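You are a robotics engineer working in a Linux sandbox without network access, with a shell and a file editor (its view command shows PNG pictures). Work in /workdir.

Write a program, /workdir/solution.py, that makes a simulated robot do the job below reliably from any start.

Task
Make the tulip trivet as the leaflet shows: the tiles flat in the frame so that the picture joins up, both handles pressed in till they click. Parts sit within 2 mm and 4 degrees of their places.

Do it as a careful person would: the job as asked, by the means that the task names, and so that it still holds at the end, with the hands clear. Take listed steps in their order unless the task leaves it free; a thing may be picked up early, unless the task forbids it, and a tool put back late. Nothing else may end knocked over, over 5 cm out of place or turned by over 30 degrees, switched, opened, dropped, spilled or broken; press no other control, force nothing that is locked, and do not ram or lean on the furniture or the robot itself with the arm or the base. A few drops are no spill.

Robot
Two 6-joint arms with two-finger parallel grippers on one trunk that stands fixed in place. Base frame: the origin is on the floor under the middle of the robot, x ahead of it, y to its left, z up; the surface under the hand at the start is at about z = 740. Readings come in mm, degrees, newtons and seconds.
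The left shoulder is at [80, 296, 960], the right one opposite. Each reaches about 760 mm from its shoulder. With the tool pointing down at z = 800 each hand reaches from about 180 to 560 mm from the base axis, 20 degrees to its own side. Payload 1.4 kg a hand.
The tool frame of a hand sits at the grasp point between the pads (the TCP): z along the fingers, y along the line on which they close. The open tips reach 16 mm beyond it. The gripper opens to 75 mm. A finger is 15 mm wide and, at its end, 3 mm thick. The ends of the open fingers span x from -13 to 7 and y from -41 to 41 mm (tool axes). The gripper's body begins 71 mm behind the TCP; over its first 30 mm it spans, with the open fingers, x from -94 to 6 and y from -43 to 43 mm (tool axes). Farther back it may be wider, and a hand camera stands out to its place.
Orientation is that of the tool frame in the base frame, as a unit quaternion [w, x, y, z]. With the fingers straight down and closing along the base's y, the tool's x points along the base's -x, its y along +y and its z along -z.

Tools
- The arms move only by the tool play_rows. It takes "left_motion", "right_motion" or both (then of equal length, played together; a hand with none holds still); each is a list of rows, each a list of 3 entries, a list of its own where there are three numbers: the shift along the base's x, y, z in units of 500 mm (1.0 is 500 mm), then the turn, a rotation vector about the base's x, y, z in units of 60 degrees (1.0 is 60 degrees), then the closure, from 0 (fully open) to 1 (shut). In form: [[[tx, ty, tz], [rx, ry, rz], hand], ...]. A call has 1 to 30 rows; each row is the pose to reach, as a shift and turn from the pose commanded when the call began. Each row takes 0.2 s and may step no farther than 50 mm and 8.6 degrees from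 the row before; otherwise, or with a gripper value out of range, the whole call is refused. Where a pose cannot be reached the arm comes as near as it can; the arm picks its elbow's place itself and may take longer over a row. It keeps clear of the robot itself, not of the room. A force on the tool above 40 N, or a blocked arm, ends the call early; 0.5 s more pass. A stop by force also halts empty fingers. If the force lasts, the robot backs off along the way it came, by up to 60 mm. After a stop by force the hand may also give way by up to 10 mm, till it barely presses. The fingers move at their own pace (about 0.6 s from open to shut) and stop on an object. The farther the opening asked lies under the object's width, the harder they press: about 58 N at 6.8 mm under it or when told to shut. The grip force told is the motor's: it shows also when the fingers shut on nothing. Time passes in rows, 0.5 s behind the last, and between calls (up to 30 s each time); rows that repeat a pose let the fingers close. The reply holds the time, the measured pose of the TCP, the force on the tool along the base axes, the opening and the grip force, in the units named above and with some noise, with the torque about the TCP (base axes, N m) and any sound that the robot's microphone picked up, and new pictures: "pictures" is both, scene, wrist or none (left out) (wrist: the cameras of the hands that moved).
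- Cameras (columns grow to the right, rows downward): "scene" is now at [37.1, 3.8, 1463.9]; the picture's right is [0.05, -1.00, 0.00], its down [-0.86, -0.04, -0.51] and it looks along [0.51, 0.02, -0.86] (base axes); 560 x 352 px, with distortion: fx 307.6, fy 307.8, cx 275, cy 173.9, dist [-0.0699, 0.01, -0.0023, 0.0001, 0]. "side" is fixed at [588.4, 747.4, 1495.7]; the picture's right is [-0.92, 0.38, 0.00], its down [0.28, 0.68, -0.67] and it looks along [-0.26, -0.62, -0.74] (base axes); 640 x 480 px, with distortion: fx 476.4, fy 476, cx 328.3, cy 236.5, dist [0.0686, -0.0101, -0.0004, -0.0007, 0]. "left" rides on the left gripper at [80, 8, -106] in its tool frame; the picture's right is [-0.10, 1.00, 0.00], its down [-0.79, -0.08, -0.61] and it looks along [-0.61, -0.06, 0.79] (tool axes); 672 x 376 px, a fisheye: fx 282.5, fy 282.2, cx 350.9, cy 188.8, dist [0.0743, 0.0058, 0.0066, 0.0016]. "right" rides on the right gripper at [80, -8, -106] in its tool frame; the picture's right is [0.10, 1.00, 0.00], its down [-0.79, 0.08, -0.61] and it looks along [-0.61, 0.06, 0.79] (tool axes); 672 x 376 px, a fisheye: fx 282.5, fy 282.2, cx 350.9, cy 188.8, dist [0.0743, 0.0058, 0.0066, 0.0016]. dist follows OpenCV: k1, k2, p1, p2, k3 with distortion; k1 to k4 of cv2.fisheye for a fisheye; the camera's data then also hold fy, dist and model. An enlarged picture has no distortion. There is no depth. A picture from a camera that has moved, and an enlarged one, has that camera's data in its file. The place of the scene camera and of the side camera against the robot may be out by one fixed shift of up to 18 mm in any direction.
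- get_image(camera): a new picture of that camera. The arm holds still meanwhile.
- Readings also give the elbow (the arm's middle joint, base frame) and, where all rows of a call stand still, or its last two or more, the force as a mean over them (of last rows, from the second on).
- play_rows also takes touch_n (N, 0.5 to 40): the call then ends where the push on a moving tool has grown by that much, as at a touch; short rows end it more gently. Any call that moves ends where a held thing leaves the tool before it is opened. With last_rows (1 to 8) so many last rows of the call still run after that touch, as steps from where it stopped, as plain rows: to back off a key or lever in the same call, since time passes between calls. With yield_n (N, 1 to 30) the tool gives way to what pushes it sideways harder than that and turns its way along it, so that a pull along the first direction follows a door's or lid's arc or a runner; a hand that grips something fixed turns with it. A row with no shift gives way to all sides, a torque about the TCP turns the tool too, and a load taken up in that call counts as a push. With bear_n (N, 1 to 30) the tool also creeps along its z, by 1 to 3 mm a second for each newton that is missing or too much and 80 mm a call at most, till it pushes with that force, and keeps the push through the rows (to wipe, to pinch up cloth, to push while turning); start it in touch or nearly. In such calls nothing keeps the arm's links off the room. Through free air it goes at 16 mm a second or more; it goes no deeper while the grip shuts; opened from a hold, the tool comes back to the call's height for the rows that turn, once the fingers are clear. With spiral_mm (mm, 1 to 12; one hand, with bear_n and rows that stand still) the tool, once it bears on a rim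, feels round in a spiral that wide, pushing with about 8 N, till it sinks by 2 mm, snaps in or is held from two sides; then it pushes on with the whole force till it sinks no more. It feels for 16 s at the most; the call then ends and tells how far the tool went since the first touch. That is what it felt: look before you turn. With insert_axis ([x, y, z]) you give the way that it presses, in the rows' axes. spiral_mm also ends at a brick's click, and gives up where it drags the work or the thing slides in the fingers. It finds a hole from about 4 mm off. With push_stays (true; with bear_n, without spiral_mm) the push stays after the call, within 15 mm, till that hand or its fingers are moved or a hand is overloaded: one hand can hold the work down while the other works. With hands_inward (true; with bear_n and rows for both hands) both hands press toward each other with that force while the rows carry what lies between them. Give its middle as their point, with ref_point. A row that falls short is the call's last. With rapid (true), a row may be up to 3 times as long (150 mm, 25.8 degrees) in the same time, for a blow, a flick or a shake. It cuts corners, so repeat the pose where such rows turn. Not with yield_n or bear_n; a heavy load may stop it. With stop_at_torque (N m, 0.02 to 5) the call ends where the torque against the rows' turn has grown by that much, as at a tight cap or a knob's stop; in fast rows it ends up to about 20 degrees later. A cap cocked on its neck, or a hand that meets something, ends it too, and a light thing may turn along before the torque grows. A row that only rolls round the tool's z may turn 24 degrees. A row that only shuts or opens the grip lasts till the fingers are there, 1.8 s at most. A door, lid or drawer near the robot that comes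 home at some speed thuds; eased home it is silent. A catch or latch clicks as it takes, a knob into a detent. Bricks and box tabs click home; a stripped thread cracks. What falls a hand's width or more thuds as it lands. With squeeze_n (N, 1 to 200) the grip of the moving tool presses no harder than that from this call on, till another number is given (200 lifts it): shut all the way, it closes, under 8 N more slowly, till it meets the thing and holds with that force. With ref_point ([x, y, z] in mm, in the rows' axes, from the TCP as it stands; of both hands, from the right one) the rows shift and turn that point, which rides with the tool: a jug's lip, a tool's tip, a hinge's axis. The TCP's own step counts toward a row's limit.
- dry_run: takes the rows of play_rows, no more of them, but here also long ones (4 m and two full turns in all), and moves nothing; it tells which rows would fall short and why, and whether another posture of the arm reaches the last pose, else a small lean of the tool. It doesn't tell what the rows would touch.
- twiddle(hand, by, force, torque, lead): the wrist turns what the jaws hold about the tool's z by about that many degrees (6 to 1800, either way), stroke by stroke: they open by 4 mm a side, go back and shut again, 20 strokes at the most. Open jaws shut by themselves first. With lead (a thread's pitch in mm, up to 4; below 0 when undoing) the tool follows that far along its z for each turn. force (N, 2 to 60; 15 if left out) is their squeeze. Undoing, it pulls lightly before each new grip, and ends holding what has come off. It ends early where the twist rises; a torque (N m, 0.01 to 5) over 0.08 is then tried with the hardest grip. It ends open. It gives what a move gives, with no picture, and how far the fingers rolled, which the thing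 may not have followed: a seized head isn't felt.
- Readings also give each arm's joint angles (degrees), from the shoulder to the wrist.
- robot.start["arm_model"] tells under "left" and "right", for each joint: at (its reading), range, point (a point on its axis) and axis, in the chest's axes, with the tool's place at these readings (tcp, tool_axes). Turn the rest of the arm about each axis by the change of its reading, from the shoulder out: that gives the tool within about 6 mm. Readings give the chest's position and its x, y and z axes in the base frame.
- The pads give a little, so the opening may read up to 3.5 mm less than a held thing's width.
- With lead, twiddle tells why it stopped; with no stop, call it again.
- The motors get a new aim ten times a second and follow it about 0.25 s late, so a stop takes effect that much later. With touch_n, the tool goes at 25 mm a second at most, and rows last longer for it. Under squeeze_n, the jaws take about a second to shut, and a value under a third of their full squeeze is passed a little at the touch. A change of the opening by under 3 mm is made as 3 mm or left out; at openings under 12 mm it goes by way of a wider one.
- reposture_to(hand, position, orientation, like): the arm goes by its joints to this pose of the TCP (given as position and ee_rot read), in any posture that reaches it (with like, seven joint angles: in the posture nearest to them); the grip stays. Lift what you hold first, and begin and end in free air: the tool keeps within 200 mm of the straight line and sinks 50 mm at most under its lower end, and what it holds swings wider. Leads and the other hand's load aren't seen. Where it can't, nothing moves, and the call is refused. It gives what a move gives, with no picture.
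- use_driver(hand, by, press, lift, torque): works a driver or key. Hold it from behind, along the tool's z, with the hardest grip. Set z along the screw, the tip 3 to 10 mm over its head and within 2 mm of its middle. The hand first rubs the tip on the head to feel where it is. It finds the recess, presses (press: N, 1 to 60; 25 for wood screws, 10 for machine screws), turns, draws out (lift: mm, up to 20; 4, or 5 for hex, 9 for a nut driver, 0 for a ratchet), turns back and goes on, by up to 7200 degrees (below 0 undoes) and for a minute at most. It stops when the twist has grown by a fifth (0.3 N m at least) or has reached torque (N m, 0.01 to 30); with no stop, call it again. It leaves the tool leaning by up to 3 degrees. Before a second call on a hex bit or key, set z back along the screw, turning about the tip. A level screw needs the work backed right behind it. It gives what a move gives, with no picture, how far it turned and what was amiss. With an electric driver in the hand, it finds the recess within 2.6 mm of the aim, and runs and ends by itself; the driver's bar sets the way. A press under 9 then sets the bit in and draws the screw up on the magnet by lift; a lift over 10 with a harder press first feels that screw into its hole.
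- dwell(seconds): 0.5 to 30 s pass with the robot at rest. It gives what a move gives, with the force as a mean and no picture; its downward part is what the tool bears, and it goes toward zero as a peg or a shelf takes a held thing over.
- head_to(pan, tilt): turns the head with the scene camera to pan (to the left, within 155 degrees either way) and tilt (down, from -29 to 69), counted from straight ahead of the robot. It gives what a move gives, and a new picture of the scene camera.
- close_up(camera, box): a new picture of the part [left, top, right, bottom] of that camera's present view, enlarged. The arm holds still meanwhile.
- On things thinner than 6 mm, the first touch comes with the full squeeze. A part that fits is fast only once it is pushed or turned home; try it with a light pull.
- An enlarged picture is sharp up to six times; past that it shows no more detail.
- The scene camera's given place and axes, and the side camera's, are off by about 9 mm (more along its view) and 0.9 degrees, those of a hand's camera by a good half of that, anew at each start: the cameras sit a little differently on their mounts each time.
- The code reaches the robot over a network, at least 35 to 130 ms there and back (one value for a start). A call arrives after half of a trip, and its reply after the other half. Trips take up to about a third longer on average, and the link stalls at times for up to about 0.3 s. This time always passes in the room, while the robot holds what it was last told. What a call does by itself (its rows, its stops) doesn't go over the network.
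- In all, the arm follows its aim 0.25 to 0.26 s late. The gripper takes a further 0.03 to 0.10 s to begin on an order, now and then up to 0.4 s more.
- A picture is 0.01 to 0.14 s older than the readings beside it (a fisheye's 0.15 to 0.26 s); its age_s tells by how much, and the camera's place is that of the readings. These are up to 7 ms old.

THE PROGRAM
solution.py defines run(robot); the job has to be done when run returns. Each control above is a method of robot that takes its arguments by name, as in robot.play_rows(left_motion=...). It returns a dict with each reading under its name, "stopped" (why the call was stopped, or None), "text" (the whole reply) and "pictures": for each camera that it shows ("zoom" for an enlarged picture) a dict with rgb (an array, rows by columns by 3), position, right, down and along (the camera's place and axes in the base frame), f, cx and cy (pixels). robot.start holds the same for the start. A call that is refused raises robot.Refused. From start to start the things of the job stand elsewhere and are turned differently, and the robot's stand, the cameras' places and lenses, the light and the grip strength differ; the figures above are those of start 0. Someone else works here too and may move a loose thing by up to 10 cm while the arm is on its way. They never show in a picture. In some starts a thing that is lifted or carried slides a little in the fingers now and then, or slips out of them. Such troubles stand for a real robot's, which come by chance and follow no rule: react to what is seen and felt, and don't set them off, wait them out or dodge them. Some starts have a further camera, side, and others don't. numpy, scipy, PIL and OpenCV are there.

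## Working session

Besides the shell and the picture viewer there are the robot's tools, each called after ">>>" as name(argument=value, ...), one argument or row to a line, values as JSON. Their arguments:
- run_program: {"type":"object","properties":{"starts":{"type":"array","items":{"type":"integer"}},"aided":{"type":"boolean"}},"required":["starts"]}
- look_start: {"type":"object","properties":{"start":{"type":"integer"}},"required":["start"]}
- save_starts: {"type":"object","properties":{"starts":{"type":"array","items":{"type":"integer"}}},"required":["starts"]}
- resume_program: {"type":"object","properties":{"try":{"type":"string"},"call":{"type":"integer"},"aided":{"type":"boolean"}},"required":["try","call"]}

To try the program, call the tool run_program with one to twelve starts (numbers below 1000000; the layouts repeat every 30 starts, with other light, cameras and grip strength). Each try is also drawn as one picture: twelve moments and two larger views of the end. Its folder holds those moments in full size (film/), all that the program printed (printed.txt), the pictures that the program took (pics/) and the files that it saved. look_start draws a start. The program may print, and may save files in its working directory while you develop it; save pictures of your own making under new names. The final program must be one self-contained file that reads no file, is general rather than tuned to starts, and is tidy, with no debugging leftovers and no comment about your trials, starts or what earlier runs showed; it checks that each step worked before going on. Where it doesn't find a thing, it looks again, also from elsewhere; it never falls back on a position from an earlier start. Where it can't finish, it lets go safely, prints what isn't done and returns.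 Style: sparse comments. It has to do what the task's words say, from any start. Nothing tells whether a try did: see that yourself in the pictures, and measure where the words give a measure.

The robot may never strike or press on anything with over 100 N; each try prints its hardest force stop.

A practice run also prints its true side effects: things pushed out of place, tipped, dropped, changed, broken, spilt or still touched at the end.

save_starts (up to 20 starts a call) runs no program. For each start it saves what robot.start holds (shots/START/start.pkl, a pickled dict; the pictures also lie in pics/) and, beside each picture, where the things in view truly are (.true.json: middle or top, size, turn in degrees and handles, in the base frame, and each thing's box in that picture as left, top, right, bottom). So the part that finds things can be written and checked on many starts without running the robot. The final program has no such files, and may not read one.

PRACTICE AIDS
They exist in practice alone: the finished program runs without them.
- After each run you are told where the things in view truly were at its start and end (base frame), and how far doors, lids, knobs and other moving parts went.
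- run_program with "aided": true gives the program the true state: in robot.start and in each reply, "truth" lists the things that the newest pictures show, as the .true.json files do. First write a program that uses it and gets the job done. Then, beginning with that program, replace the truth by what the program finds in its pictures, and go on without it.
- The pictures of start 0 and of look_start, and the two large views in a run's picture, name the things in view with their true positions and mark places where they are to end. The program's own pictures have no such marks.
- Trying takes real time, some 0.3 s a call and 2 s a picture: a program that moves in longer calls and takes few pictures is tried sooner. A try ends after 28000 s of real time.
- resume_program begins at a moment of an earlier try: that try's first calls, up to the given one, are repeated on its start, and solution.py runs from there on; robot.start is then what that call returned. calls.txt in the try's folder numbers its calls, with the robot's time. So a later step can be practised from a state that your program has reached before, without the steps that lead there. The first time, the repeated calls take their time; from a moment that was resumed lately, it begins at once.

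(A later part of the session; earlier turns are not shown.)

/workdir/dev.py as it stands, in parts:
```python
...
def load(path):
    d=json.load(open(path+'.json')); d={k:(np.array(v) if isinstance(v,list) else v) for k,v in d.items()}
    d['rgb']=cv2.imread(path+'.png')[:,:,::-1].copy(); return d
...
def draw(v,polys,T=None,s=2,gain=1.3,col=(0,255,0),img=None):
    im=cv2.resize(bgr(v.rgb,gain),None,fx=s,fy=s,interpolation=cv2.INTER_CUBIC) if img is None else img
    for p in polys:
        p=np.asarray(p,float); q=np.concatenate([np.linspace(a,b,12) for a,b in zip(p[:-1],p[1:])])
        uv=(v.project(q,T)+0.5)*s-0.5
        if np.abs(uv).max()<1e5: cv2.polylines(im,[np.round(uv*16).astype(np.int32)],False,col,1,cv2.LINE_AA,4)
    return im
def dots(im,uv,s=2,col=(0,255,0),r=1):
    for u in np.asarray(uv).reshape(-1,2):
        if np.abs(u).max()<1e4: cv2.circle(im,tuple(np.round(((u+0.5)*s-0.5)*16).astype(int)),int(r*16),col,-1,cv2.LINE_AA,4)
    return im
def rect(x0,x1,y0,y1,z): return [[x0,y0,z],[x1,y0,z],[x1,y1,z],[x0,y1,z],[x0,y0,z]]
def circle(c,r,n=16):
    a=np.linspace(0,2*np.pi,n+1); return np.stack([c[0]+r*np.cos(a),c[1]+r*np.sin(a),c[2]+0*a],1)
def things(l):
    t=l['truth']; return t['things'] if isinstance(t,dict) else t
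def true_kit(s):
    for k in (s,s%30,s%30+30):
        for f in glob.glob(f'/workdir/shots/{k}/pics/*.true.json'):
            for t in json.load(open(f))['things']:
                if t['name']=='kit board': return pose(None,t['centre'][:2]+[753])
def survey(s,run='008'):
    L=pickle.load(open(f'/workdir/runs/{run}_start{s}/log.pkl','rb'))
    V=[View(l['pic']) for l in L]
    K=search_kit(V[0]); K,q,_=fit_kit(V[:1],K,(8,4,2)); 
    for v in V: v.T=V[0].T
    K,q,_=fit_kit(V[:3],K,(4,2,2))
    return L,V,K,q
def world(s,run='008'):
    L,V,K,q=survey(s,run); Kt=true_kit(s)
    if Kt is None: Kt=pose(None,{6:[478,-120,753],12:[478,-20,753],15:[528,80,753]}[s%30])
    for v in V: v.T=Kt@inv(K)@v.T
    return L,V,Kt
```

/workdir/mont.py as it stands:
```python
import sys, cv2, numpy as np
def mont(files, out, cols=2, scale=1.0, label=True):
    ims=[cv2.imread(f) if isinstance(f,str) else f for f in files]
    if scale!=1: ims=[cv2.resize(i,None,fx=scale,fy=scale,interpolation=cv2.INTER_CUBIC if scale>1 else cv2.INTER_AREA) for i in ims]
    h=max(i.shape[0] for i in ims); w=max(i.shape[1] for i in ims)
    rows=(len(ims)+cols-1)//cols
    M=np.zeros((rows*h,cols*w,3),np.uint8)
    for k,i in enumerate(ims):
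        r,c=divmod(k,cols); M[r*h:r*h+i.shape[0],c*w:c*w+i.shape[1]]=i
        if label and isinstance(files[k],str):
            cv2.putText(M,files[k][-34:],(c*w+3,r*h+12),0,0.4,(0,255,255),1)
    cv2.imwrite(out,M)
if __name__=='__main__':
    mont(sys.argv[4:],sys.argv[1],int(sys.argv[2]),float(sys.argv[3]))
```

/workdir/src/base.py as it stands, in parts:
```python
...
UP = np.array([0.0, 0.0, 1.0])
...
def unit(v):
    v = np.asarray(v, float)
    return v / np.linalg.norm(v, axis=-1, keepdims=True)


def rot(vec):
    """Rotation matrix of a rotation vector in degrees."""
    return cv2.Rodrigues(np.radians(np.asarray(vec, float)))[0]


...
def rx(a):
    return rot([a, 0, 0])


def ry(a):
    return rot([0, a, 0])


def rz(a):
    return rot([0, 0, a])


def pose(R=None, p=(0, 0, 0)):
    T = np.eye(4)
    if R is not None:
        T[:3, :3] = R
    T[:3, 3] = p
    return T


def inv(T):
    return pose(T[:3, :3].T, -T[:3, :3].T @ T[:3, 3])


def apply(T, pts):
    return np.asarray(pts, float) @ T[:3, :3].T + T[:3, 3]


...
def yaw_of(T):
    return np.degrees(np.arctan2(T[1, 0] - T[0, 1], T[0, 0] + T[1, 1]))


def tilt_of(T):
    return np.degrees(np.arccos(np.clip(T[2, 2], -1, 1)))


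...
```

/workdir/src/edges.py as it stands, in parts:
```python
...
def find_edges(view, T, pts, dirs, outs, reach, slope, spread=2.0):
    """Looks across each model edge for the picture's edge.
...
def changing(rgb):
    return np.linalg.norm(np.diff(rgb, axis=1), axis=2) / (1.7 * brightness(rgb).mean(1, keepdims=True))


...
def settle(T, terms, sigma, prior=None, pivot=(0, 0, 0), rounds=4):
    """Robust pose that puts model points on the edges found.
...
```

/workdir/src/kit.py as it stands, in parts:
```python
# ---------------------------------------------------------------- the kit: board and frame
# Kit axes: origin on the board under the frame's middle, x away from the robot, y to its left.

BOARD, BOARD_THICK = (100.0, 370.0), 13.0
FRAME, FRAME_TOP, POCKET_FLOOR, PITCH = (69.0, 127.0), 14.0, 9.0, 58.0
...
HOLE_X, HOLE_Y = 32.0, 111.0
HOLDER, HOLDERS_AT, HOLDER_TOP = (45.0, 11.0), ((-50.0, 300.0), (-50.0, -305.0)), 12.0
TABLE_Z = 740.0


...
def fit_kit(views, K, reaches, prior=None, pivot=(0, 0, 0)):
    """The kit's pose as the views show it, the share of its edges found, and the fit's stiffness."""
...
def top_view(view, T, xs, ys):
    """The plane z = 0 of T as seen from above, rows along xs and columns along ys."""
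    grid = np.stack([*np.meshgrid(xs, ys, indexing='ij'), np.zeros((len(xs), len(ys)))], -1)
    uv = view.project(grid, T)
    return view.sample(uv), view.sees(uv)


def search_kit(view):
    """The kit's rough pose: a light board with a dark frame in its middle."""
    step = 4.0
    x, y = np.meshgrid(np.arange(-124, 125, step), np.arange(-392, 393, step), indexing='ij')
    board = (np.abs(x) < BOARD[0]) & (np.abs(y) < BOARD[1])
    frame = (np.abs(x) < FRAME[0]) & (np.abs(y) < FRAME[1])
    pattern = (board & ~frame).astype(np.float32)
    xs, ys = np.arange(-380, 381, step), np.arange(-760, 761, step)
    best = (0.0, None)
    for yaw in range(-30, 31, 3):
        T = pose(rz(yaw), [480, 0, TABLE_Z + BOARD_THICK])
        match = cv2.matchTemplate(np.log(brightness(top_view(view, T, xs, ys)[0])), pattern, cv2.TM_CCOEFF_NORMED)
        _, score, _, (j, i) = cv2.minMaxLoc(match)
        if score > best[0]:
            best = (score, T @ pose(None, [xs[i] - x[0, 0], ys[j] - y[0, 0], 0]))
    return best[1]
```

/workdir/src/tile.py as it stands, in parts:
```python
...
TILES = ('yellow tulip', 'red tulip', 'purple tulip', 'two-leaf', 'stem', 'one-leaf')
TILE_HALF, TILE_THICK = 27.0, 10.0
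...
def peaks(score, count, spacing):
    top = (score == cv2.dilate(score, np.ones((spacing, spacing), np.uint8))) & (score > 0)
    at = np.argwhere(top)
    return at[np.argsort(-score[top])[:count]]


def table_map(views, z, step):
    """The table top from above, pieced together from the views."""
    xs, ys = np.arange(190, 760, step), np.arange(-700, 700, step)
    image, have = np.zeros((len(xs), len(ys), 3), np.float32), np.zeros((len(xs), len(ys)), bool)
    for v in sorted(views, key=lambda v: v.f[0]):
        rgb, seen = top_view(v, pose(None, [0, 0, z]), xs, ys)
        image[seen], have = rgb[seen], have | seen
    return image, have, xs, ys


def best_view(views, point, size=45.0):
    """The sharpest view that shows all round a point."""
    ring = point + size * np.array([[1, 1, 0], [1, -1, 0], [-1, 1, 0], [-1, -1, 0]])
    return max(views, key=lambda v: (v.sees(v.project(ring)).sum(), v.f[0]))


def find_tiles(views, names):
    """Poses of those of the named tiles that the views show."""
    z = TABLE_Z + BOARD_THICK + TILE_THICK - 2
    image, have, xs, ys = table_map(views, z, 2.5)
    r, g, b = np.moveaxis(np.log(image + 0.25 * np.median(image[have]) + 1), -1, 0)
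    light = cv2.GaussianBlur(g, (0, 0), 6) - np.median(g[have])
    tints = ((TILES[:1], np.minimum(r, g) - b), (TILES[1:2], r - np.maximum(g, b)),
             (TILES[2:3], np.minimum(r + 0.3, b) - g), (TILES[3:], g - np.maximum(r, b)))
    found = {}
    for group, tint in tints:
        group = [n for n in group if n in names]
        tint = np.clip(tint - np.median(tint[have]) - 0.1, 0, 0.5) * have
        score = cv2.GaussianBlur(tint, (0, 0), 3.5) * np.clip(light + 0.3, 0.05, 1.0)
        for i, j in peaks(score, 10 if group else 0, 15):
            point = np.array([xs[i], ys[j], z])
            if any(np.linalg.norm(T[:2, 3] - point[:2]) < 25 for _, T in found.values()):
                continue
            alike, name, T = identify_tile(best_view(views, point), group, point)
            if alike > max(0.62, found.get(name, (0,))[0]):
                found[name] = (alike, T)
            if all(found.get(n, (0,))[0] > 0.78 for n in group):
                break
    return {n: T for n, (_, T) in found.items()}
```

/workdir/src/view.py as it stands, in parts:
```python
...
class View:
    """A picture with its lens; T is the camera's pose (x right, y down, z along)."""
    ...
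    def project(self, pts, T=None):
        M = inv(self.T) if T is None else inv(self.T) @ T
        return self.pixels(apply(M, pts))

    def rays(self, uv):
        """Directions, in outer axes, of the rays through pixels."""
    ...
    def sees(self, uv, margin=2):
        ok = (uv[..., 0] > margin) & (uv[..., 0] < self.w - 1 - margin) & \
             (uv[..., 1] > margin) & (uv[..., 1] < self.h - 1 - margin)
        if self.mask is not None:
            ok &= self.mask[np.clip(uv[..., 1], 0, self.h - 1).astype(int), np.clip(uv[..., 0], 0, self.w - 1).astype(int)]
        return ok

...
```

View /workdir/v/a.png

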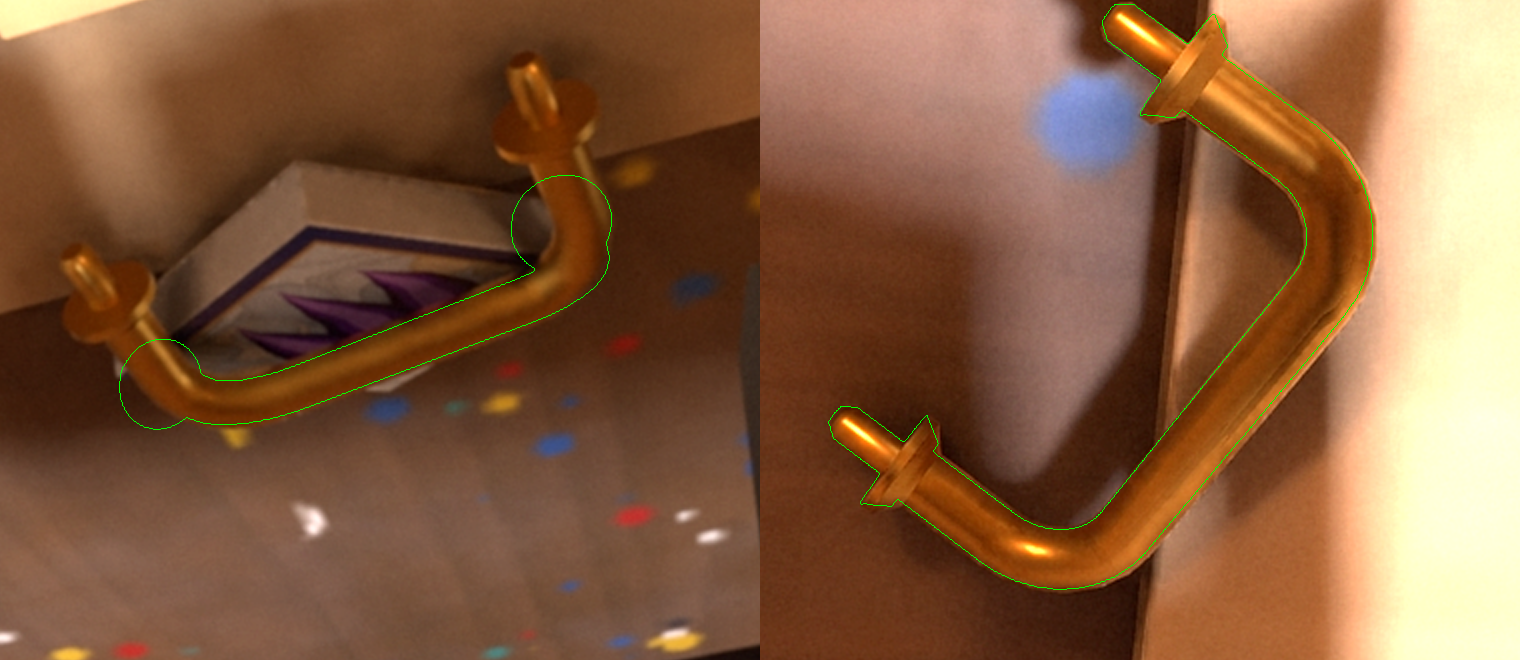

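```bash
cd /workdir && cat t_em.py && cat t_wr.py && cat src/e6.py src/e7.py
```

```text
exec(open('dev.py').read())
O=pickle.load(open('wr.pkl','rb'))
def feats(h,q):
    T=arm_pose(h,q); a,b=np.radians([q[1],q[1]+q[2]-FOREARM_BEND]); lean=np.radians(180-q[1]-q[2]-q[3])
    return np.array([np.sin(a)-.55,np.sin(b)-.9,np.sin(lean)-.3,np.sin(np.radians(q[4]))])
def model(o,x,use):
    h=o['h']; q=arm_joints(h,o['R']); f=feats(h,q)
    dq=x[:6].copy()
    if 'b' in use: dq-=x[6:12]*o['heading']
    if 'f' in use: dq+=np.array([0,x[12]*f[0],x[13]*f[1],x[14]*f[2],x[15]*f[3],0])
    if 'g' in use: dq+=x[22:28]*(q-[0,35,85,45,0,0])/50
    T=arm_pose(h,q+dq)
    if 'p' in use: T=shifted(T,x[16:19])
    if 't' in use: T=T@pose(rot(x[19:22]))
    if 'u' in use: T=T@pose(None,x[28:31])
    return T
for use in ('bpf','bpftug'):
  print('==',use); tot=[]
  for s in (1,3,4):
    for h in HANDS:
        D=[o for o in O if o['s']==s and o['h']==h and o['q']>0.7]
        for o in D:
            C=np.linalg.inv(o['H'])*4+np.diag([.3**2]*3+[.08**2]*3); o['W']=np.linalg.cholesky(np.linalg.inv(C)).T
        def res(x): return np.concatenate([o['W']@np.concatenate(gap(model(o,x,use),o['T'])) for o in D]+[x/np.array([5]*6+[.5]*6+[2]*4+[5]*3+[1]*3+[1]*6+[3]*3)])
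        x=least_squares(res,np.zeros(31),loss='soft_l1').x
        e=np.array([np.concatenate(gap(model(o,x,use),o['T'])) for o in D]); tot.append(e)
        if use in('bpf',): print(s,h[0],'o',x[:6].round(1),'b',x[6:12],*(['\n    f',x[12:16],'p',x[16:19].round(1),'t',x[19:22],'g',x[22:28],'u',x[28:].round(1)] if use!='b' else []))
  e=np.concatenate(tot); print(np.median(np.abs(e),0)*1.48)
e=tot[4]; D=[o for o in O if o['s']==4 and o['h']=='left' and o['q']>0.7]
for o,x in zip(D,e): print(o['tag'].ljust(5),x,np.sqrt(np.diag(np.linalg.inv(o['H']))),o['heading'],arm_joints('left',o['R']).round(0))
exec(open('dev.py').read())
def locate(v,K0,tcp):
    piv=apply(inv(K0),tcp)
    K,q,H=fit_kit([v],K0,(30,20,12,8,5,3,2,1.5),prior=(K0,10.,5.),pivot=piv)
    return q,K,H
out=[];ims=[];t0=time.time()
for s in (1,3,4):
    L=pickle.load(open(f'runs/010_start{s}/log.pkl','rb')); K0=true_kit(s); M={}
    for h in HANDS:
        Z=[l for l in L if l['tag']=='fingerzoom' and l['cam']==h][:2]; N=inv(read_pose(Z[0]['state'],h))@View(Z[0]['pic']).given
        M[h],q=fit_fingers([(View(l['pic']),l['state'][h+'_finger_gap']) for l in Z],N)
    for l in L:
        if l['tag'] not in('pose','small'): continue
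        h=l['cam']; R=read_pose(l['state'],h); v=View(l['pic'],R@M[h]); hide_gripper(v,R,75)
        q,K,H=locate(v,K0,R[:3,3])
        Tt=K0@inv(K)@R; qt=arm_joints(h,Tt); qr=arm_joints(h,R)
        d,w=gap(R,Tt)
        if q<0.6: print(s,h[0],l['tag'].ljust(5),'%.2f'%q,qr.round(0),'d',d.round(1),'w',w.round(1),'dq',None if qt is None else (qt-qr).round(1))
        out.append(dict(s=s,h=h,q=q,T=Tt,R=R,M=M[h],H=H,heading=l['heading'][h],tag=l['tag'],raw=l['state'][h+'_joint angles'],v=v,K=K))
        if s==1 and len(ims)<6 and l['tag']=='pose': ims.append(draw(v,[rect(-69,69,-127,127,14),rect(-100,100,-370,370,0)],K,s=1))
print(time.time()-t0)
pickle.dump([dict(pic=dict(rgb=o['v'].rgb.astype(np.uint8),f=o['v'].f[0],fy=o['v'].f[1],cx=o['v'].c[0],cy=o['v'].c[1],dist=o['v'].dist,model='fisheye',right=[1,0,0],down=[0,1,0],along=[0,0,1],position=[0,0,0]),T=o['v'].T,mask=o['v'].mask,K=o['K'],q=o['q'],s=o['s'],h=o['h']) for o in out],open('/tmp/views.pkl','wb'))
for o in out: del o['v']
pickle.dump(out,open('wr.pkl','wb')); mont(ims,'v/a.png',2)
def run(robot):
    x=X(robot); rng=np.random.default_rng(1); out=[]
    Mi=np.diag([1,-1,1,1.])
    for P in (pose(ry(-22)@DOWN,[520,130,830]),pose(rz(40)@DOWN,[330,150,830])):
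        G={'left':P,'right':Mi@P@Mi}; x.go(G)
        sg=np.array([1,1,1,-1,1,1.])
        for name,amp,prof in (('a',1.0,[1/3]*3),('b',1.0,[1/8]*8),('c',1.0,[.25,.3,.2,.12,.08,.05]),('d',2.0,[.2,.27,.22,.15,.08,.05,.03]),('e',2.0,[1/16]*16),('f',1.5,[.25,.25,.2,.1,.06,.04,.03,.025,.02,.015,.01]),('g',0.6,[1/6]*6)):
            for rep in range(6):
                d=rng.uniform(-1.5,1.5,3); poses={}; Q={}
                for h in HANDS:
                    q=arm_joints(h,shifted(G[h],d)); Q[h]=q; b=slack(q)*sg; q0=q-amp*sg; c=arm_joints(h,x.arms[h].command)
                    way=[c+(q0-b-c)*t for t in (.4,.75,1,1)]+[q0,q0+b*.8]+[q0+b+amp*sg*t for t in np.cumsum(prof)]
                    poses[h]=[arm_pose(h,w) for w in way]
                x.play(poses)
                for h in HANDS: out.append(dict(h=h,P=int(P[0,3]),name=name,dq=x.arms[h].q-Q[h],d=gap(arm_pose(h,Q[h]),x.arms[h].read)[0]))
    pickle.dump(out,open('out.pkl','wb'))
def run(robot):
    x=X(robot); h='left'; a=x.arms[h]
    park={h:pose(rz(40*s)@DOWN,[215,490*s,1000]) for h,s in (('left',1),('right',-1))}
    q0=np.array([-20,10,100,40,0,0.])
    x.go({'right':park['right'],'left':arm_pose(h,q0)})
    def dry(q):
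        qc=arm_joints(h,a.command)
        r=robot.dry_run(left_motion=a.rows([arm_pose(h,qc+(q-qc)*t) for t in np.linspace(0,1,9)[1:]]))
        return r
    r=dry(q0+[0,0,0,10,0,0]); print({k:v for k,v in r.items() if k!='pictures'})
    for j,vals in ((3,(76,79,82,86,-40,-60,-80)),(4,(60,75,85,-60,-75,-85)),(5,(110,116,120,-110,-116,-120)),(2,(30,22,16,150,165)),(0,(-70,-100,80))):
        for v in vals:
            q=q0.copy(); q[j]=v; print(j,v,dry(q)['text'][:230].replace('\n',' '))
    for q in ([-20,10,100,70,60,90],[-20,10,100,70,-60,90],[-20,10,100,70,60,-90],[-20,10,100,70,-60,-90],[-20,10,100,-30,70,100],[-20,10,100,-30,-70,100],[-20,10,100,75,0,110],[-20,60,25,70,0,0],[-60,-10,150,10,0,0],[-60,0,140,0,0,0]):
        print(q,dry(np.array(q,float))['text'][:230].replace('\n',' '))
    # stops
    T=pose(rz(-20)@DOWN,[290,200,790]); x.go({h:shifted(T,[0,0,60])}); x.go({h:T}); x.grip(h,1.0)
    def show(tag): print(tag,a.read[:3,3],'F',a.force,'lead',arm_joints(h,a.command)-a.q,x.last['stopped'])
    def resync():
        a.command=a.read; x.go({h:T}); show('  back'); print('  err',gap(T,a.read)[0]); a.command=arm_pose(h,a.q+a.heading*slack(a.q)); x.go({h:shifted(T,[0,0,30])}); x.go({h:T}); show('  again')
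    show('above')
    x.play({h:[shifted(a.command,[0,0,-5*k]) for k in range(1,15)]},touch_n=8); show('touch'); print(x.last['text'])
    resync()
    for k in range(12):
        x.play({h:[shifted(a.command,[0,0,-4*k]) for k in (1,2,3,3)]}); show('press')
        if x.last['stopped']: print(x.last['text']); break
    resync()
    x.go({h:shifted(T,[0,0,-28])})
    x.play({h:[a.command]*15},bear_n=25); show('bear'); print(x.last['text'])
    x.play({h:[a.command]*3}); show('after')
    x.go({h:T}); show('back')
```

```bash
cd /workdir && cat > t_lf.py <<'E'
exec(open('dev.py').read())
ims=[]
for s in range(10):
    L,V,K,q=survey(s); print(s,round(float(q),2),K[:3,3],round(yaw_of(K),1),round(tilt_of(K),1))
    v=V[0]; v.T=inv(K)@v.T
    im=draw(v,[rect(150,150,-300,300,-13),rect(170,170,-300,300,-13),rect(-100,100,-370,370,0)],s=1.5)
    ims.append(im[:330,150:700])
mont(ims[:9],'v/a.png',3)
E
python3 t_lf.py
```

```text
0 0.97 [457.77  57.92 764.3 ] -0.0 0.9
1 0.93 [455.08 -33.17 770.09] -0.8 0.3
2 0.92 [468.94  -7.71 753.21] -0.2 0.9
3 0.85 [ 479.29 -124.91  748.8 ] -0.3 0.6
4 0.95 [491.48  -9.16 763.6 ] -0.6 0.4
5 0.96 [492.94  24.87 755.96] 0.4 0.6
6 0.93 [ 468.54 -111.14  779.31] 0.3 0.4
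7 0.96 [479.64 -52.76 767.99] -0.1 1.4
8 0.92 [477.31 -20.58 750.77] 0.7 0.7
9 0.96 [479.19 -67.93 751.13] -0.3 0.6
```

View /workdir/v/a.png

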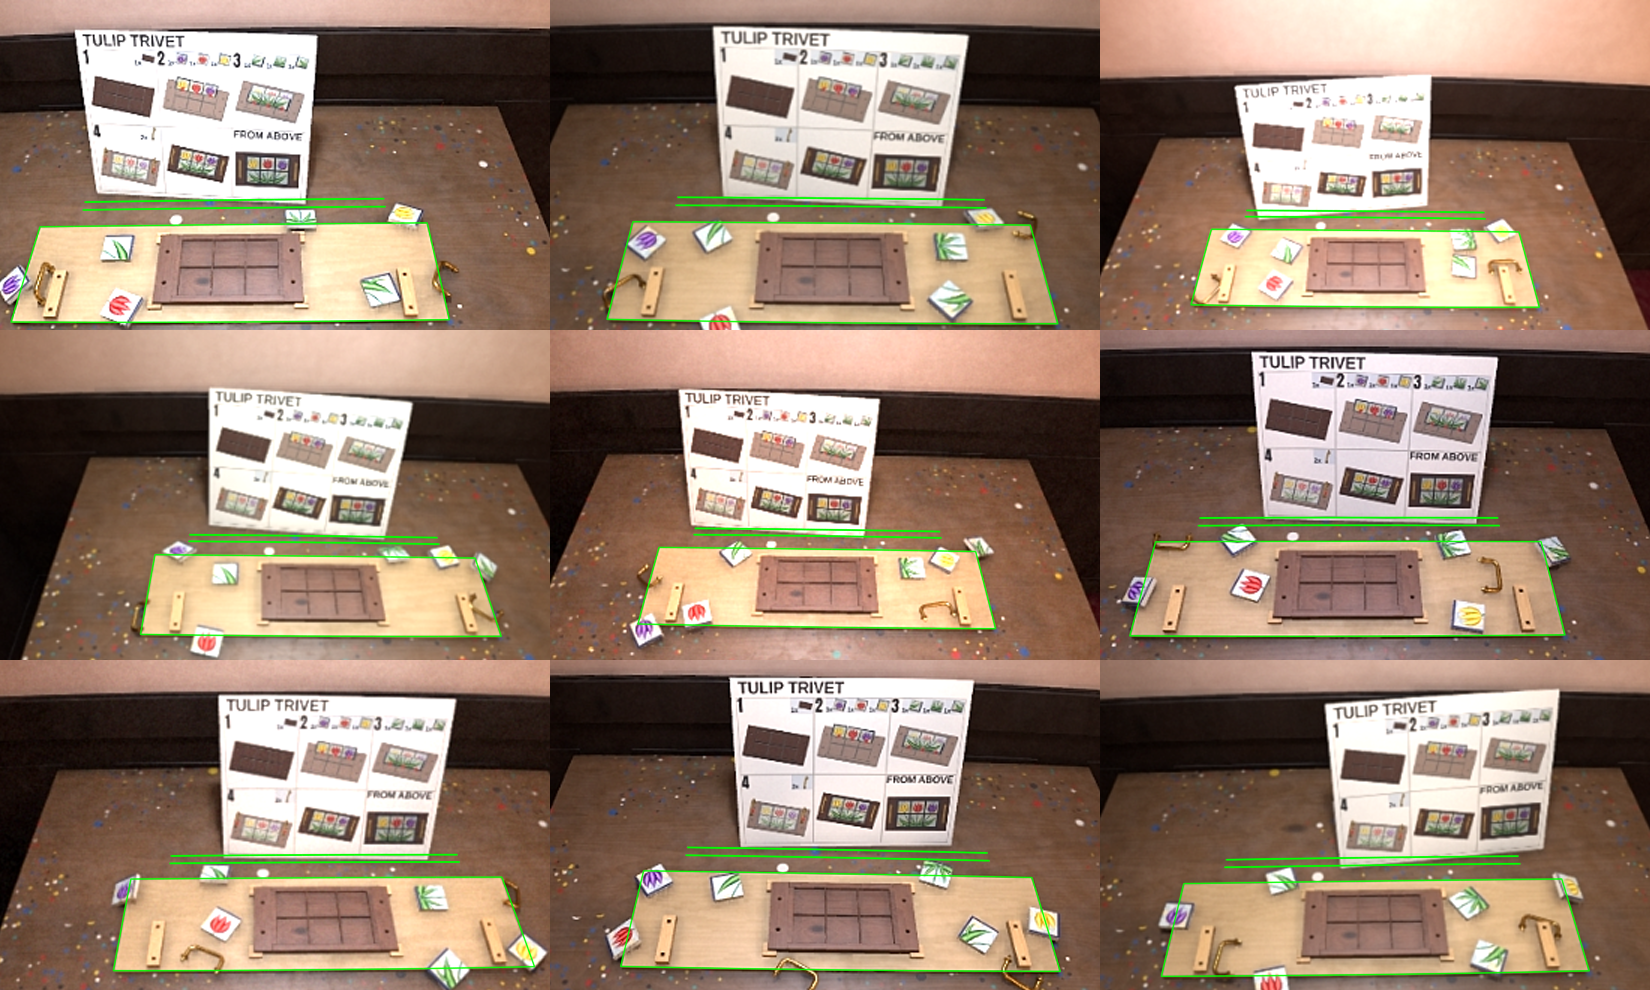

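View /workdir/start0/pics/000_side.png

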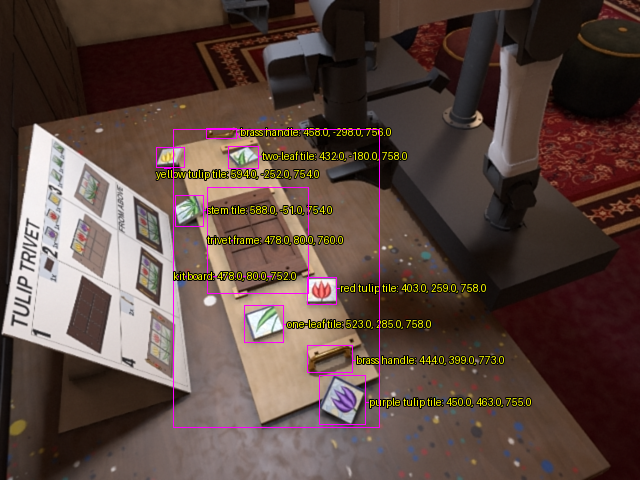

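```bash
cd /workdir && cat > t_lf.py <<'E'
exec(open('dev.py').read())
a=View(load('start0/pics/000_scene')); b=View(load('start0/pics/000_side'))
K0=pose(None,[478,80,753])
for v in (a,b):
    K,q,_=fit_kit([v],K0,(20,12,8,4,2,2)); print(q); v.T=inv(K)@v.T
for u,w in (((165,5),(2,335)),((177,117),(189,392)),((329,13),(34,123))):
    A=np.zeros((3,3));B=np.zeros(3)
    for v,p in ((a,u),(b,w)):
        d=v.rays(np.array(p,float)); M=np.eye(3)-np.outer(d,d); A+=M; B+=M@v.T[:3,3]
    print(np.linalg.solve(A,B))
E
python3 t_lf.py
```

```text
0.5904428335336539
0.7951667679843991
[345.22 213.21 169.96]
[172.74 238.78 -91.99]
[ 276.54 -122.81  256.99]
```

```bash
cd /workdir && sed -i 's/    K,q,_=fit_kit.*/    v.T=inv(K0)@v.T/' t_lf.py && python3 t_lf.py
```

```text
[342.13 254.33 250.37]
[189.95 260.61 -26.27]
[ 306.42 -178.91  254.42]
```

```bash
cd /workdir && python3 - <<'E'
import re
s=open('src/kit.py').read()
s=s.replace("# Kit axes: origin on the board under the frame's middle, x away from the robot, y to its left.","# All planning is in the kit's axes: origin on the board under the frame's middle, x away from the robot, z up.")
s=s.replace("BOARD, BOARD_THICK = (100.0, 370.0), 13.0","BOARD, TABLE, BOARD_HEIGHT = (100.0, 370.0), -13.0, 753.0")
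s=s.replace("TABLE_Z = 740.0\n","")
s=s.replace("TABLE_Z + BOARD_THICK]","BOARD_HEIGHT]")
s=s.replace('''"""The kit's rough pose: a light board with a dark frame in its middle."""''','''"""The kit's rough pose in the base frame: a light board with a dark frame in its middle."""''')
open('src/kit.py','w').write(s)
s=open('src/tile.py').read()
s=s.replace("xs, ys = np.arange(190, 760, step), np.arange(-700, 700, step)","xs, ys = np.arange(-330, 250, step), np.arange(-620, 620, step)")
s=s.replace("z = TABLE_Z + BOARD_THICK + TILE_THICK - 2","z = TILE_THICK - 2")
open('src/tile.py','w').write(s)
E
cat > src/handle.py <<'E'


# ---------------------------------------------------------------- seeing handles
# Handle axes: origin in the middle of the bar, x along it, z away from the pins.

HANDLES = ('first handle', 'second handle')
TUBE, BEND, COLLAR, COLLAR_Z, PIN, PIN_Z = 3.95, 12.0, 7.0, -28.0, 2.4, -37.2
HANDLE_MIDDLE = np.array([0.0, 0.0, -16.5])
COLLARS = np.array([[HOLE_X, 0, COLLAR_Z], [-HOLE_X, 0, COLLAR_Z]])
PIN_TIPS = np.array([[HOLE_X, 0, PIN_Z], [-HOLE_X, 0, PIN_Z]])


def ring(count):
    a = np.arange(count) * 2 * np.pi / count
    return np.stack([np.cos(a), np.sin(a), 0 * a], 1)


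def handle_spine():
    """Points along the middle of the tube and the pins, their tangents and radii."""
    a = np.radians(np.arange(5, 90, 10))
    half = [([x, 0, 0], [1, 0, 0], TUBE) for x in np.arange(1.0, HOLE_X - BEND, 2.0)]
    half += [([HOLE_X - BEND + BEND * s, 0, BEND * (c - 1)], [c, 0, -s], TUBE) for s, c in zip(np.sin(a), np.cos(a))]
    half += [([HOLE_X, 0, z], [0, 0, -1], TUBE) for z in np.arange(-BEND - 1, COLLAR_Z + 3.5, -2.0)]
    half += [([HOLE_X, 0, z], [0, 0, -1], PIN) for z in np.linspace(COLLAR_Z - 1, PIN_Z + PIN, 5)]
    c, t, r = (np.array(v, float) for v in zip(*half))
    return np.concatenate([c, c * [-1, 1, 1]]), np.concatenate([t, t * [-1, 1, 1]]), np.tile(r, 2)


SPINE, SPINE_DIR, SPINE_RADIUS = handle_spine()
RIMS, RIM_DIR = (COLLARS[:, None] + COLLAR * ring(20)).reshape(-1, 3), np.tile(np.cross(UP, ring(20)), (2, 1))


def handle_outline(eye):
    """Points, tangents and outward directions of the handle's silhouette."""
    across, off_rim = unit(np.cross(SPINE_DIR, SPINE - eye)), unit(np.cross(RIM_DIR, RIMS - eye))
    pts = [SPINE + across * SPINE_RADIUS[:, None], SPINE - across * SPINE_RADIUS[:, None], RIMS, RIMS]
    outs = [across, -across, off_rim, -off_rim]
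    for ball in PIN_TIPS + PIN * UP:
        side = unit(np.cross(UP, ball - eye))
        outs.append(unit(unit(np.cross(side, ball - eye)) + np.outer([-0.8, -0.25, 0.25, 0.8], side)))
        pts.append(ball + PIN * outs[-1])
    pts, outs = np.concatenate(pts), np.concatenate(outs)
    rays = unit(pts + 0.3 * outs - eye)
    spine = SPINE - eye
    clear = ((spine ** 2).sum(1) - (rays @ spine.T) ** 2 > SPINE_RADIUS ** 2).all(1)
    for c in COLLARS:
        for rise in (0.0, 1.0, 2.0, 3.0):
            hit = eye + rays * (c[2] + rise - eye[2]) / (rays[:, 2:] + 1e-9)
            clear &= np.linalg.norm((hit - c)[:, :2], axis=1) > COLLAR - 0.65 * rise
        x, y, z = (eye + rays * (rays @ (c - eye))[:, None] - c).T
        clear &= (np.abs(z - 1.5) > 1.5) | (np.hypot(x, y) > COLLAR - 0.65 * z)
    return pts[clear], unit(np.cross(outs, rays))[clear], outs[clear]


def brassiness(rgb):
    r, g, b = np.moveaxis(np.log(rgb + 6.0), -1, 0)
    return 0.3 * r + 0.7 * g - b - 1.5 * np.maximum(g - r + 0.1, 0)


def off_brass(rgb):
    tint = -np.diff(cv2.GaussianBlur(brassiness(rgb), (7, 1), 1.0), axis=1)
    return tint if rgb.shape[1] > 22 else np.sqrt(np.maximum(tint, 0) * changing(rgb))


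def fit_handle(view, T, reaches=(4.0, 2.5, 1.5, 1.0, 0.7), sure=(10.0, 20.0)):
    """Refines a handle's pose on its outline (reaches in mm); gives the pose, the share and the length found."""
    start = T
    for reach in reaches:
        eye = apply(inv(T), view.T[:3, 3])
        pts, dirs, outs = handle_outline(eye)
        seen = view.sees(view.project(pts, T))
        if seen.sum() < 20:
            return start, 0.0, 0.0
        scale = view.f[0] / np.linalg.norm(eye - HANDLE_MIDDLE)
        uv, nor, strength = find_edges(view, T, pts[seen], dirs[seen], outs[seen], max(1.5, reach * scale), off_brass, 0.5 * scale)
        weight = np.clip(strength / 0.04 - 0.3, 0, 1)
        T, misfit, _ = settle(T, [(view, pts[seen], uv, nor / scale, weight)], max(0.3, reach / 3), (start, *sure), HANDLE_MIDDLE, 3)
    found = weight * (np.abs(misfit) < max(0.55, 0.7 / scale))
    return T, float(found.mean()), float(2 * found.sum())


def brass_map(rgb, seen, step):
    """How likely each cell of a top view is to be thin and brass, from -1 to 1."""
    brass = brassiness(cv2.GaussianBlur(rgb, (0, 0), 0.7))
    brass = np.where(seen, brass, np.median(brass[seen])).astype(np.float32)
    brass = cv2.morphologyEx(brass, cv2.MORPH_TOPHAT, np.ones((int(10 / step) * 2 + 1,) * 2, np.uint8))
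    return (np.clip(brass / 0.2 - 1.2, -1, 1) * seen).astype(np.float32)


def handle_pattern(R, sight, step, half):
    spine = (SPINE - HANDLE_MIDDLE) @ R.T
    at = (spine[:, :2] - spine[:, 2:] * sight[:2] / sight[2]) / step + half
    pattern = np.zeros((2 * half + 1,) * 2, np.float32)
    for (i, j), r in zip(at, SPINE_RADIUS):
        cv2.circle(pattern, (int(j * 4), int(i * 4)), int(r / step * 4), 1.0, -1, cv2.LINE_8, 2)
    return pattern - 0.2 * (cv2.dilate(pattern, np.ones((5, 5), np.uint8)) - pattern)


LIES = [rx(97), rx(70), rx(125), ry(20) @ rx(95), ry(-20) @ rx(95), np.eye(3)]


def identify_handle(view, point, radius, count=7):
    """(share of the outline found, pose) of the handle near a point, whichever way it lies."""
    step, half = 1.5, 34
    xs = np.arange(-half - int(radius / step), half + int(radius / step) + 1) * step
    rgb, seen = top_view(view, pose(None, point), xs, xs)
    if seen.mean() < 0.2:
        return 0.0, None
    brass, rough = brass_map(rgb, seen, step), []
    for lie in LIES:
        tries = []
        for yaw in range(0, 360, 10):
            R = rz(yaw) @ lie
            match = cv2.matchTemplate(brass, handle_pattern(R, point - view.T[:3, 3], step, half), cv2.TM_CCORR)
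            _, score, _, (j, i) = cv2.minMaxLoc(match)
            rise = 15.0 if lie is LIES[-1] else 0.0
            sight = point - view.T[:3, 3]
            tries.append((score, pose(R, point + [xs[i + half], xs[j + half], 0] + sight * rise / sight[2] - R @ HANDLE_MIDDLE)))
        rough += sorted(tries, key=lambda t: -t[0])[:2]
    rough.sort(key=lambda t: -t[0])
    if rough[0][0] < 40:
        return 0.0, None
    fits = [fit_handle(view, T, sure=((15.0, 15.0, 4.0), 20.0)) for _, T in rough[:count]]
    T = max(fits, key=lambda f: f[2] * f[1])[0]
    T, share, _ = fit_handle(view, T, (2.0, 1.2, 0.7), ((15.0, 15.0, 4.0), 20.0))
    return share, T


def middle_of(name, T):
    return apply(T, HANDLE_MIDDLE if name in HANDLES else [0, 0, -TILE_THICK / 2])


def find_handles(views, tiles, count):
    """Poses of up to so many handles that the views show."""
    z, step, half = 5.0, 2.5, 19
    image, have, xs, ys = table_map(views, z, step)
    brass = brass_map(image, have, step)
    x, y = np.meshgrid(xs, ys, indexing='ij')
    for T in tiles:
        brass[np.hypot(x - T[0, 3], y - T[1, 3]) < 26] = -0.5
    brass = np.pad(brass, half)
    score = np.max([cv2.matchTemplate(brass, handle_pattern(rz(yaw) @ lie, np.array([1, 0, -1.6]), step, half), cv2.TM_CCORR)
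                    for yaw in range(0, 360, 15) for lie in (LIES[0], LIES[-1])], 0)
    found = []
    for i, j in peaks(score + 20, 6, 21):
        point = np.array([xs[i], ys[j], z])
        share, T = identify_handle(best_view(views, point), point, 18)
        if share > 0.45 and all(np.linalg.norm(apply(T, HANDLE_MIDDLE) - apply(M, HANDLE_MIDDLE)) > 25 for _, M in found):
            found.append((share, T))
        if sum(share > 0.7 for share, _ in found) >= count:
            break
    return sorted(found, key=lambda f: -f[0])[:count]
E
python3 - <<'E'
s=open('/workdir/dev.py').read()
s=s[:s.index('def world')]+'''def world(s,run='008'):
    L,V,K,q=survey(s,run); Kt=true_kit(s)
    if Kt is None: Kt=pose(None,{6:[478,-120,753],12:[478,-20,753],15:[528,80,753]}[s%30])
    for v in V: v.T=inv(K)@v.T
    return L,V,Kt
'''
open('/workdir/dev.py','w').write(s)
E
cat > t_h0.py <<'E'
exec(open('dev.py').read())
L=pickle.load(open('runs/006_start0/log.pkl','rb'))
ims=[]
def show(v,T,s,gain=1.6):
    im=draw(v,[],s=s,gain=gain); uv=v.project(handle_outline(apply(inv(T),v.T[:3,3]))[0],T); dots(im,uv,s,r=1.)
    c=(uv.mean(0)*s).astype(int); r=int(np.abs(uv-uv.mean(0)).max()*s*1.3); return cv2.resize(np.pad(im,((r,r),(r,r),(0,0)))[c[1]:c[1]+2*r,c[0]:c[0]+2*r],(260,260),interpolation=cv2.INTER_AREA)
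for k,p in ((11,[444,399,760]),(13,[444,450,765]),(15,[458,-298,756])):
    v=View(L[k]['pic']); t0=time.time()
    q,T=identify_handle(v,np.array(p,float),35); print(round(q,2),apply(T,HANDLE_MIDDLE),tilt_of(T),time.time()-t0); ims.append(show(v,T,1))
for s in range(10):
    L,V,Kt=world(s); t0=time.time(); tiles=find_tiles(V[:3],TILES); t1=time.time()
    H=find_handles(V[:3],tiles.values(),2); t2=time.time()
    tr={tuple(t['centre']):t for l in L for t in things(l) if 'handle' in t['name']}
    print(s,len(tiles),'%.1f %.1f'%(t1-t0,t2-t1),[(round(q,2),(apply(Kt@T,HANDLE_MIDDLE)).round(0).tolist(),round(tilt_of(T))) for q,T in H],[(k,t['tilt']) for k,t in tr.items()])
    for q,T in H: ims.append(show(best_view(V[:3],apply(T,HANDLE_MIDDLE)),T,4,1.3))
mont(ims,'v/a.png',6)
E
python3 t_h0.py
```

```text
0.96 [441.06 407.53 774.19] 4.42542840672307 0.334026575088501
0.77 [449.16 453.55 772.27] 88.81857884720932 0.33118581771850586
0.95 [ 454.45 -291.86  764.73] 78.4029748340902 0.3175034523010254
0 6 1.4 1.5 [(0.83, [447.0, 402.0, 767.0], 1), (0.68, [458.0, -299.0, 752.0], 76)] [((444.0, 399.0, 773.0), 0), ((458.0, -298.0, 756.0), 76)]
1 6 0.7 1.5 [(0.75, [427.0, 329.0, 767.0], 12), (0.65, [576.0, -381.0, 751.0], 88)] [((431.0, 333.0, 759.0), 96), ((576.0, -380.0, 754.0), 86)]
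2 6 0.7 0.7 [(0.87, [480.0, -334.0, 750.0], 98), (0.81, [410.0, 319.0, 760.0], 93)] [((411.0, 320.0, 759.0), 97), ((475.0, -330.0, 759.0), 97)]
3 6 2.0 0.7 [(0.85, [416.0, 256.0, 757.0], 126), (0.8, [444.0, -474.0, 752.0], 92)] [((419.0, 258.0, 753.0), 125), ((440.0, -470.0, 758.0), 92)]
4 6 1.2 1.4 [(0.79, [418.0, -272.0, 754.0], 98), (0.64, [496.0, 355.0, 750.0], 96)] [((495.0, 355.0, 754.0), 98), ((415.0, -270.0, 759.0), 97)]
5 6 0.9 0.7 [(0.91, [575.0, 366.0, 758.0], 90), (0.86, [502.0, -230.0, 751.0], 95)] [((576.0, 367.0, 757.0), 90), ((496.0, -227.0, 759.0), 97)]
6 5 5.1 1.3 [(0.71, [401.0, 94.0, 753.0], 94), (0.61, [531.0, -492.0, 755.0], 97)] [((398.0, 94.0, 759.0), 96), ((537.0, -498.0, 752.0), 103)]
7 6 0.6 0.7 [(0.9, [367.0, 8.0, 752.0], 82), (0.86, [371.0, -371.0, 750.0], 98)] [((366.0, 8.0, 754.0), 77), ((370.0, -370.0, 752.0), 99)]
8 6 0.9 0.7 [(0.82, [470.0, -323.0, 753.0], 96), (0.72, [411.0, 239.0, 754.0], 78)] [((410.0, 239.0, 759.0), 97), ((466.0, -321.0, 759.0), 97)]
9 6 0.6 0.7 [(0.89, [446.0, 194.0, 753.0], 92), (0.81, [422.0, -422.0, 750.0], 92)] [((442.0, 192.0, 759.0), 97), ((418.0, -417.0, 759.0), 93)]
```

View /workdir/v/a.png

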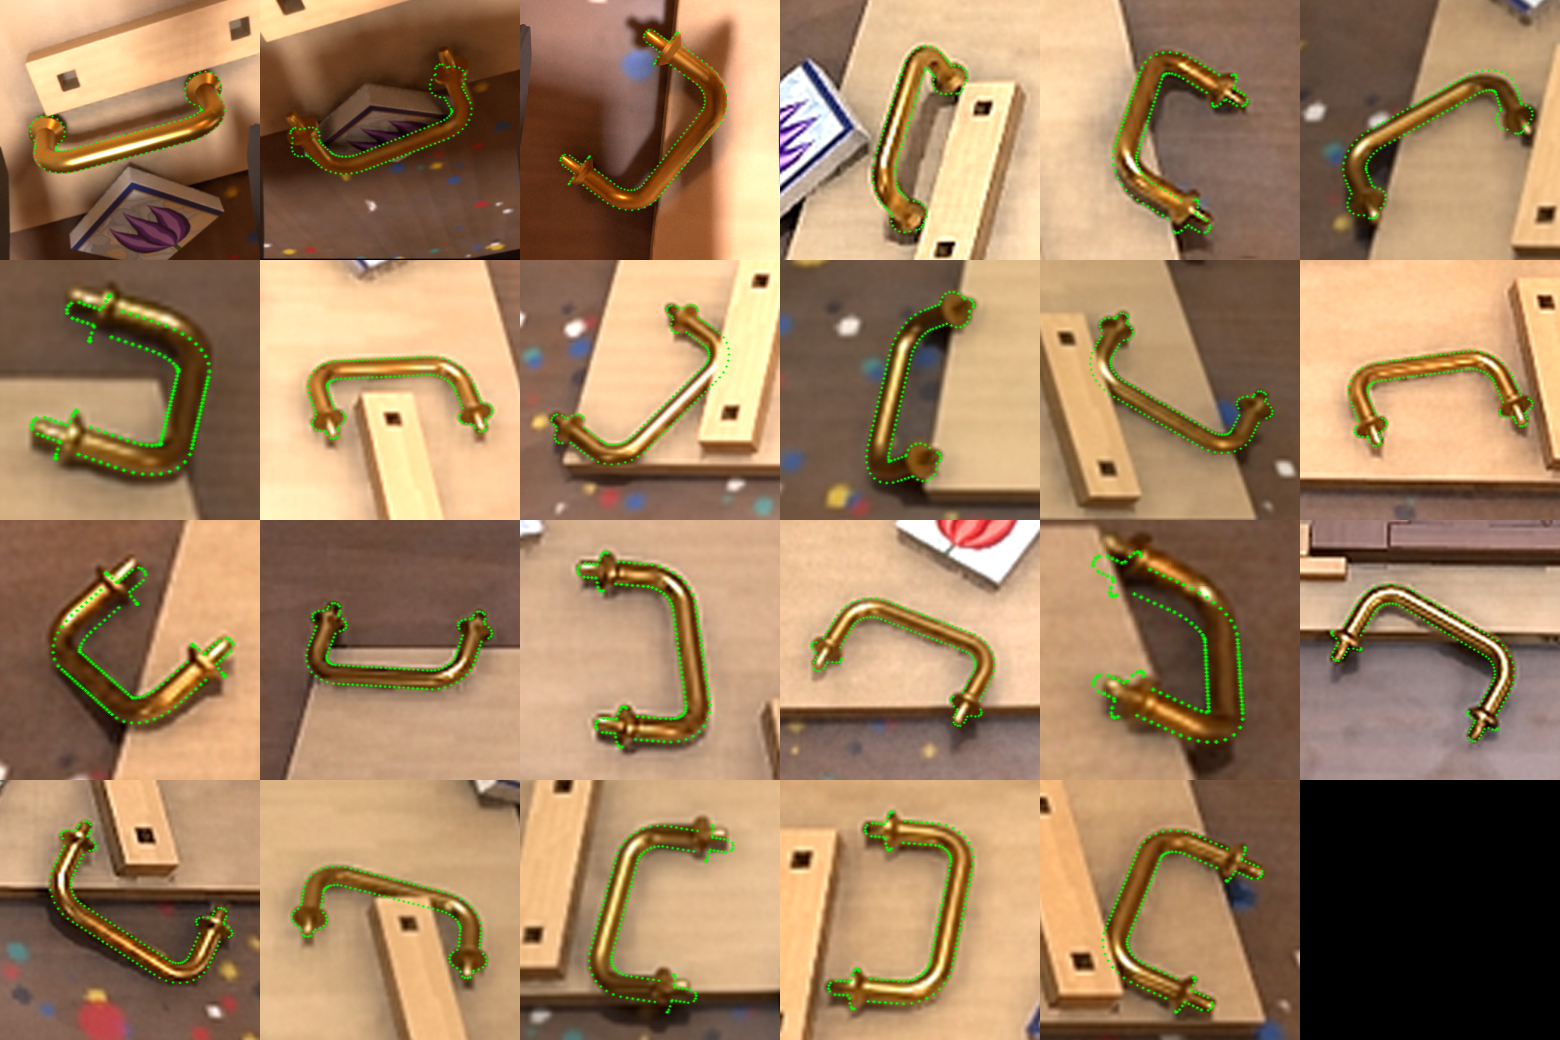

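```bash
cd /workdir && python3 - <<'E'
s=open('src/handle.py').read()
s=s.replace("3.95, 12.0, 7.0, -28.0, 2.4, -37.2","3.55, 12.0, 7.0, -28.0, 2.3, -37.5").replace("[0.0, 0.0, -16.5]","[0.0, 0.0, -17.0]")
s=s.replace('''    fits = [fit_handle(view, T, sure=((15.0, 15.0, 4.0), 20.0)) for _, T in rough[:count]]
    T = max(fits, key=lambda f: f[2] * f[1])[0]
    T, share, _ = fit_handle(view, T, (2.0, 1.2, 0.7), ((15.0, 15.0, 4.0), 20.0))
    return share, T
''','''    best = best_handle(view, [T for _, T in rough[:count]])
    for _ in range(2):
        T, before = best[0], best[1] * best[2]
        best = max(best, best_handle(view, look_alikes(view, T)), key=lambda f: f[1] * f[2])
        if best[1] * best[2] < 1.1 * before:
            break
    return best[1], best[0]
''')
s=s.replace('''def identify_handle(''','''def best_handle(view, starts):
    return max((fit_handle(view, T, sure=((15.0, 15.0, 4.0), 20.0)) for T in starts), key=lambda f: f[1] * f[2])


def look_alikes(view, T):
    """Poses with nearly the same outline: tipped a little, or mirrored in depth."""
    middle = apply(T, HANDLE_MIDDLE)
    sight = unit(middle - view.T[:3, 3])
    turns = [T[:3, :3] @ rot(w) for w in ((0, 0, 0), (18, 0, 0), (-18, 0, 0), (0, 0, 12), (0, 0, -12))]
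    turns.append((np.eye(3) - 2 * np.outer(sight, sight)) @ T[:3, :3] @ np.diag([1, -1, 1]))
    return [pose(R, middle - R @ HANDLE_MIDDLE) for R in turns]


def identify_handle(''')
open('src/handle.py','w').write(s)
E
python3 t_h0.py
```

```text
0.95 [440.94 406.25 776.37] 5.440010921840085 0.46637868881225586
0.98 [448.04 446.54 773.19] 76.54638655862735 0.4616982936859131
0.97 [ 453.73 -292.51  766.5 ] 78.45244350937725 0.38908910751342773
0 6 1.3 0.8 [(0.97, [447.0, 401.0, 769.0], 1), (0.73, [458.0, -299.0, 753.0], 75)] [((444.0, 399.0, 773.0), 0), ((458.0, -298.0, 756.0), 76)]
1 6 0.7 0.9 [(0.75, [428.0, 331.0, 761.0], 95), (0.74, [573.0, -378.0, 755.0], 91)] [((431.0, 333.0, 759.0), 96), ((576.0, -380.0, 754.0), 86)]
2 6 0.7 0.8 [(0.8, [474.0, -330.0, 759.0], 99), (0.74, [411.0, 320.0, 760.0], 97)] [((411.0, 320.0, 759.0), 97), ((475.0, -330.0, 759.0), 97)]
3 6 1.9 0.9 [(0.87, [417.0, 257.0, 754.0], 47), (0.77, [441.0, -470.0, 759.0], 92)] [((419.0, 258.0, 753.0), 125), ((440.0, -470.0, 758.0), 92)]
4 6 1.1 0.9 [(0.78, [415.0, -271.0, 758.0], 97), (0.76, [494.0, 353.0, 756.0], 96)] [((495.0, 355.0, 754.0), 98), ((415.0, -270.0, 759.0), 97)]
5 6 0.8 0.8 [(0.9, [498.0, -227.0, 756.0], 96), (0.84, [578.0, 368.0, 755.0], 89)] [((576.0, 367.0, 757.0), 90), ((496.0, -227.0, 759.0), 97)]
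6 5 5.1 0.8 [(0.87, [399.0, 94.0, 757.0], 94), (0.83, [535.0, -494.0, 755.0], 104)] [((398.0, 94.0, 759.0), 96), ((537.0, -498.0, 752.0), 103)]
7 6 0.6 0.9 [(0.83, [369.0, -368.0, 756.0], 100), (0.72, [366.0, 8.0, 753.0], 85)] [((366.0, 8.0, 754.0), 77), ((370.0, -370.0, 752.0), 99)]
8 6 0.9 0.8 [(0.79, [467.0, -322.0, 757.0], 94), (0.78, [411.0, 239.0, 756.0], 94)] [((410.0, 239.0, 759.0), 97), ((466.0, -321.0, 759.0), 97)]
9 6 0.6 0.8 [(0.83, [415.0, -415.0, 763.0], 92), (0.75, [442.0, 193.0, 755.0], 120)] [((442.0, 192.0, 759.0), 97), ((418.0, -417.0, 759.0), 93)]
```

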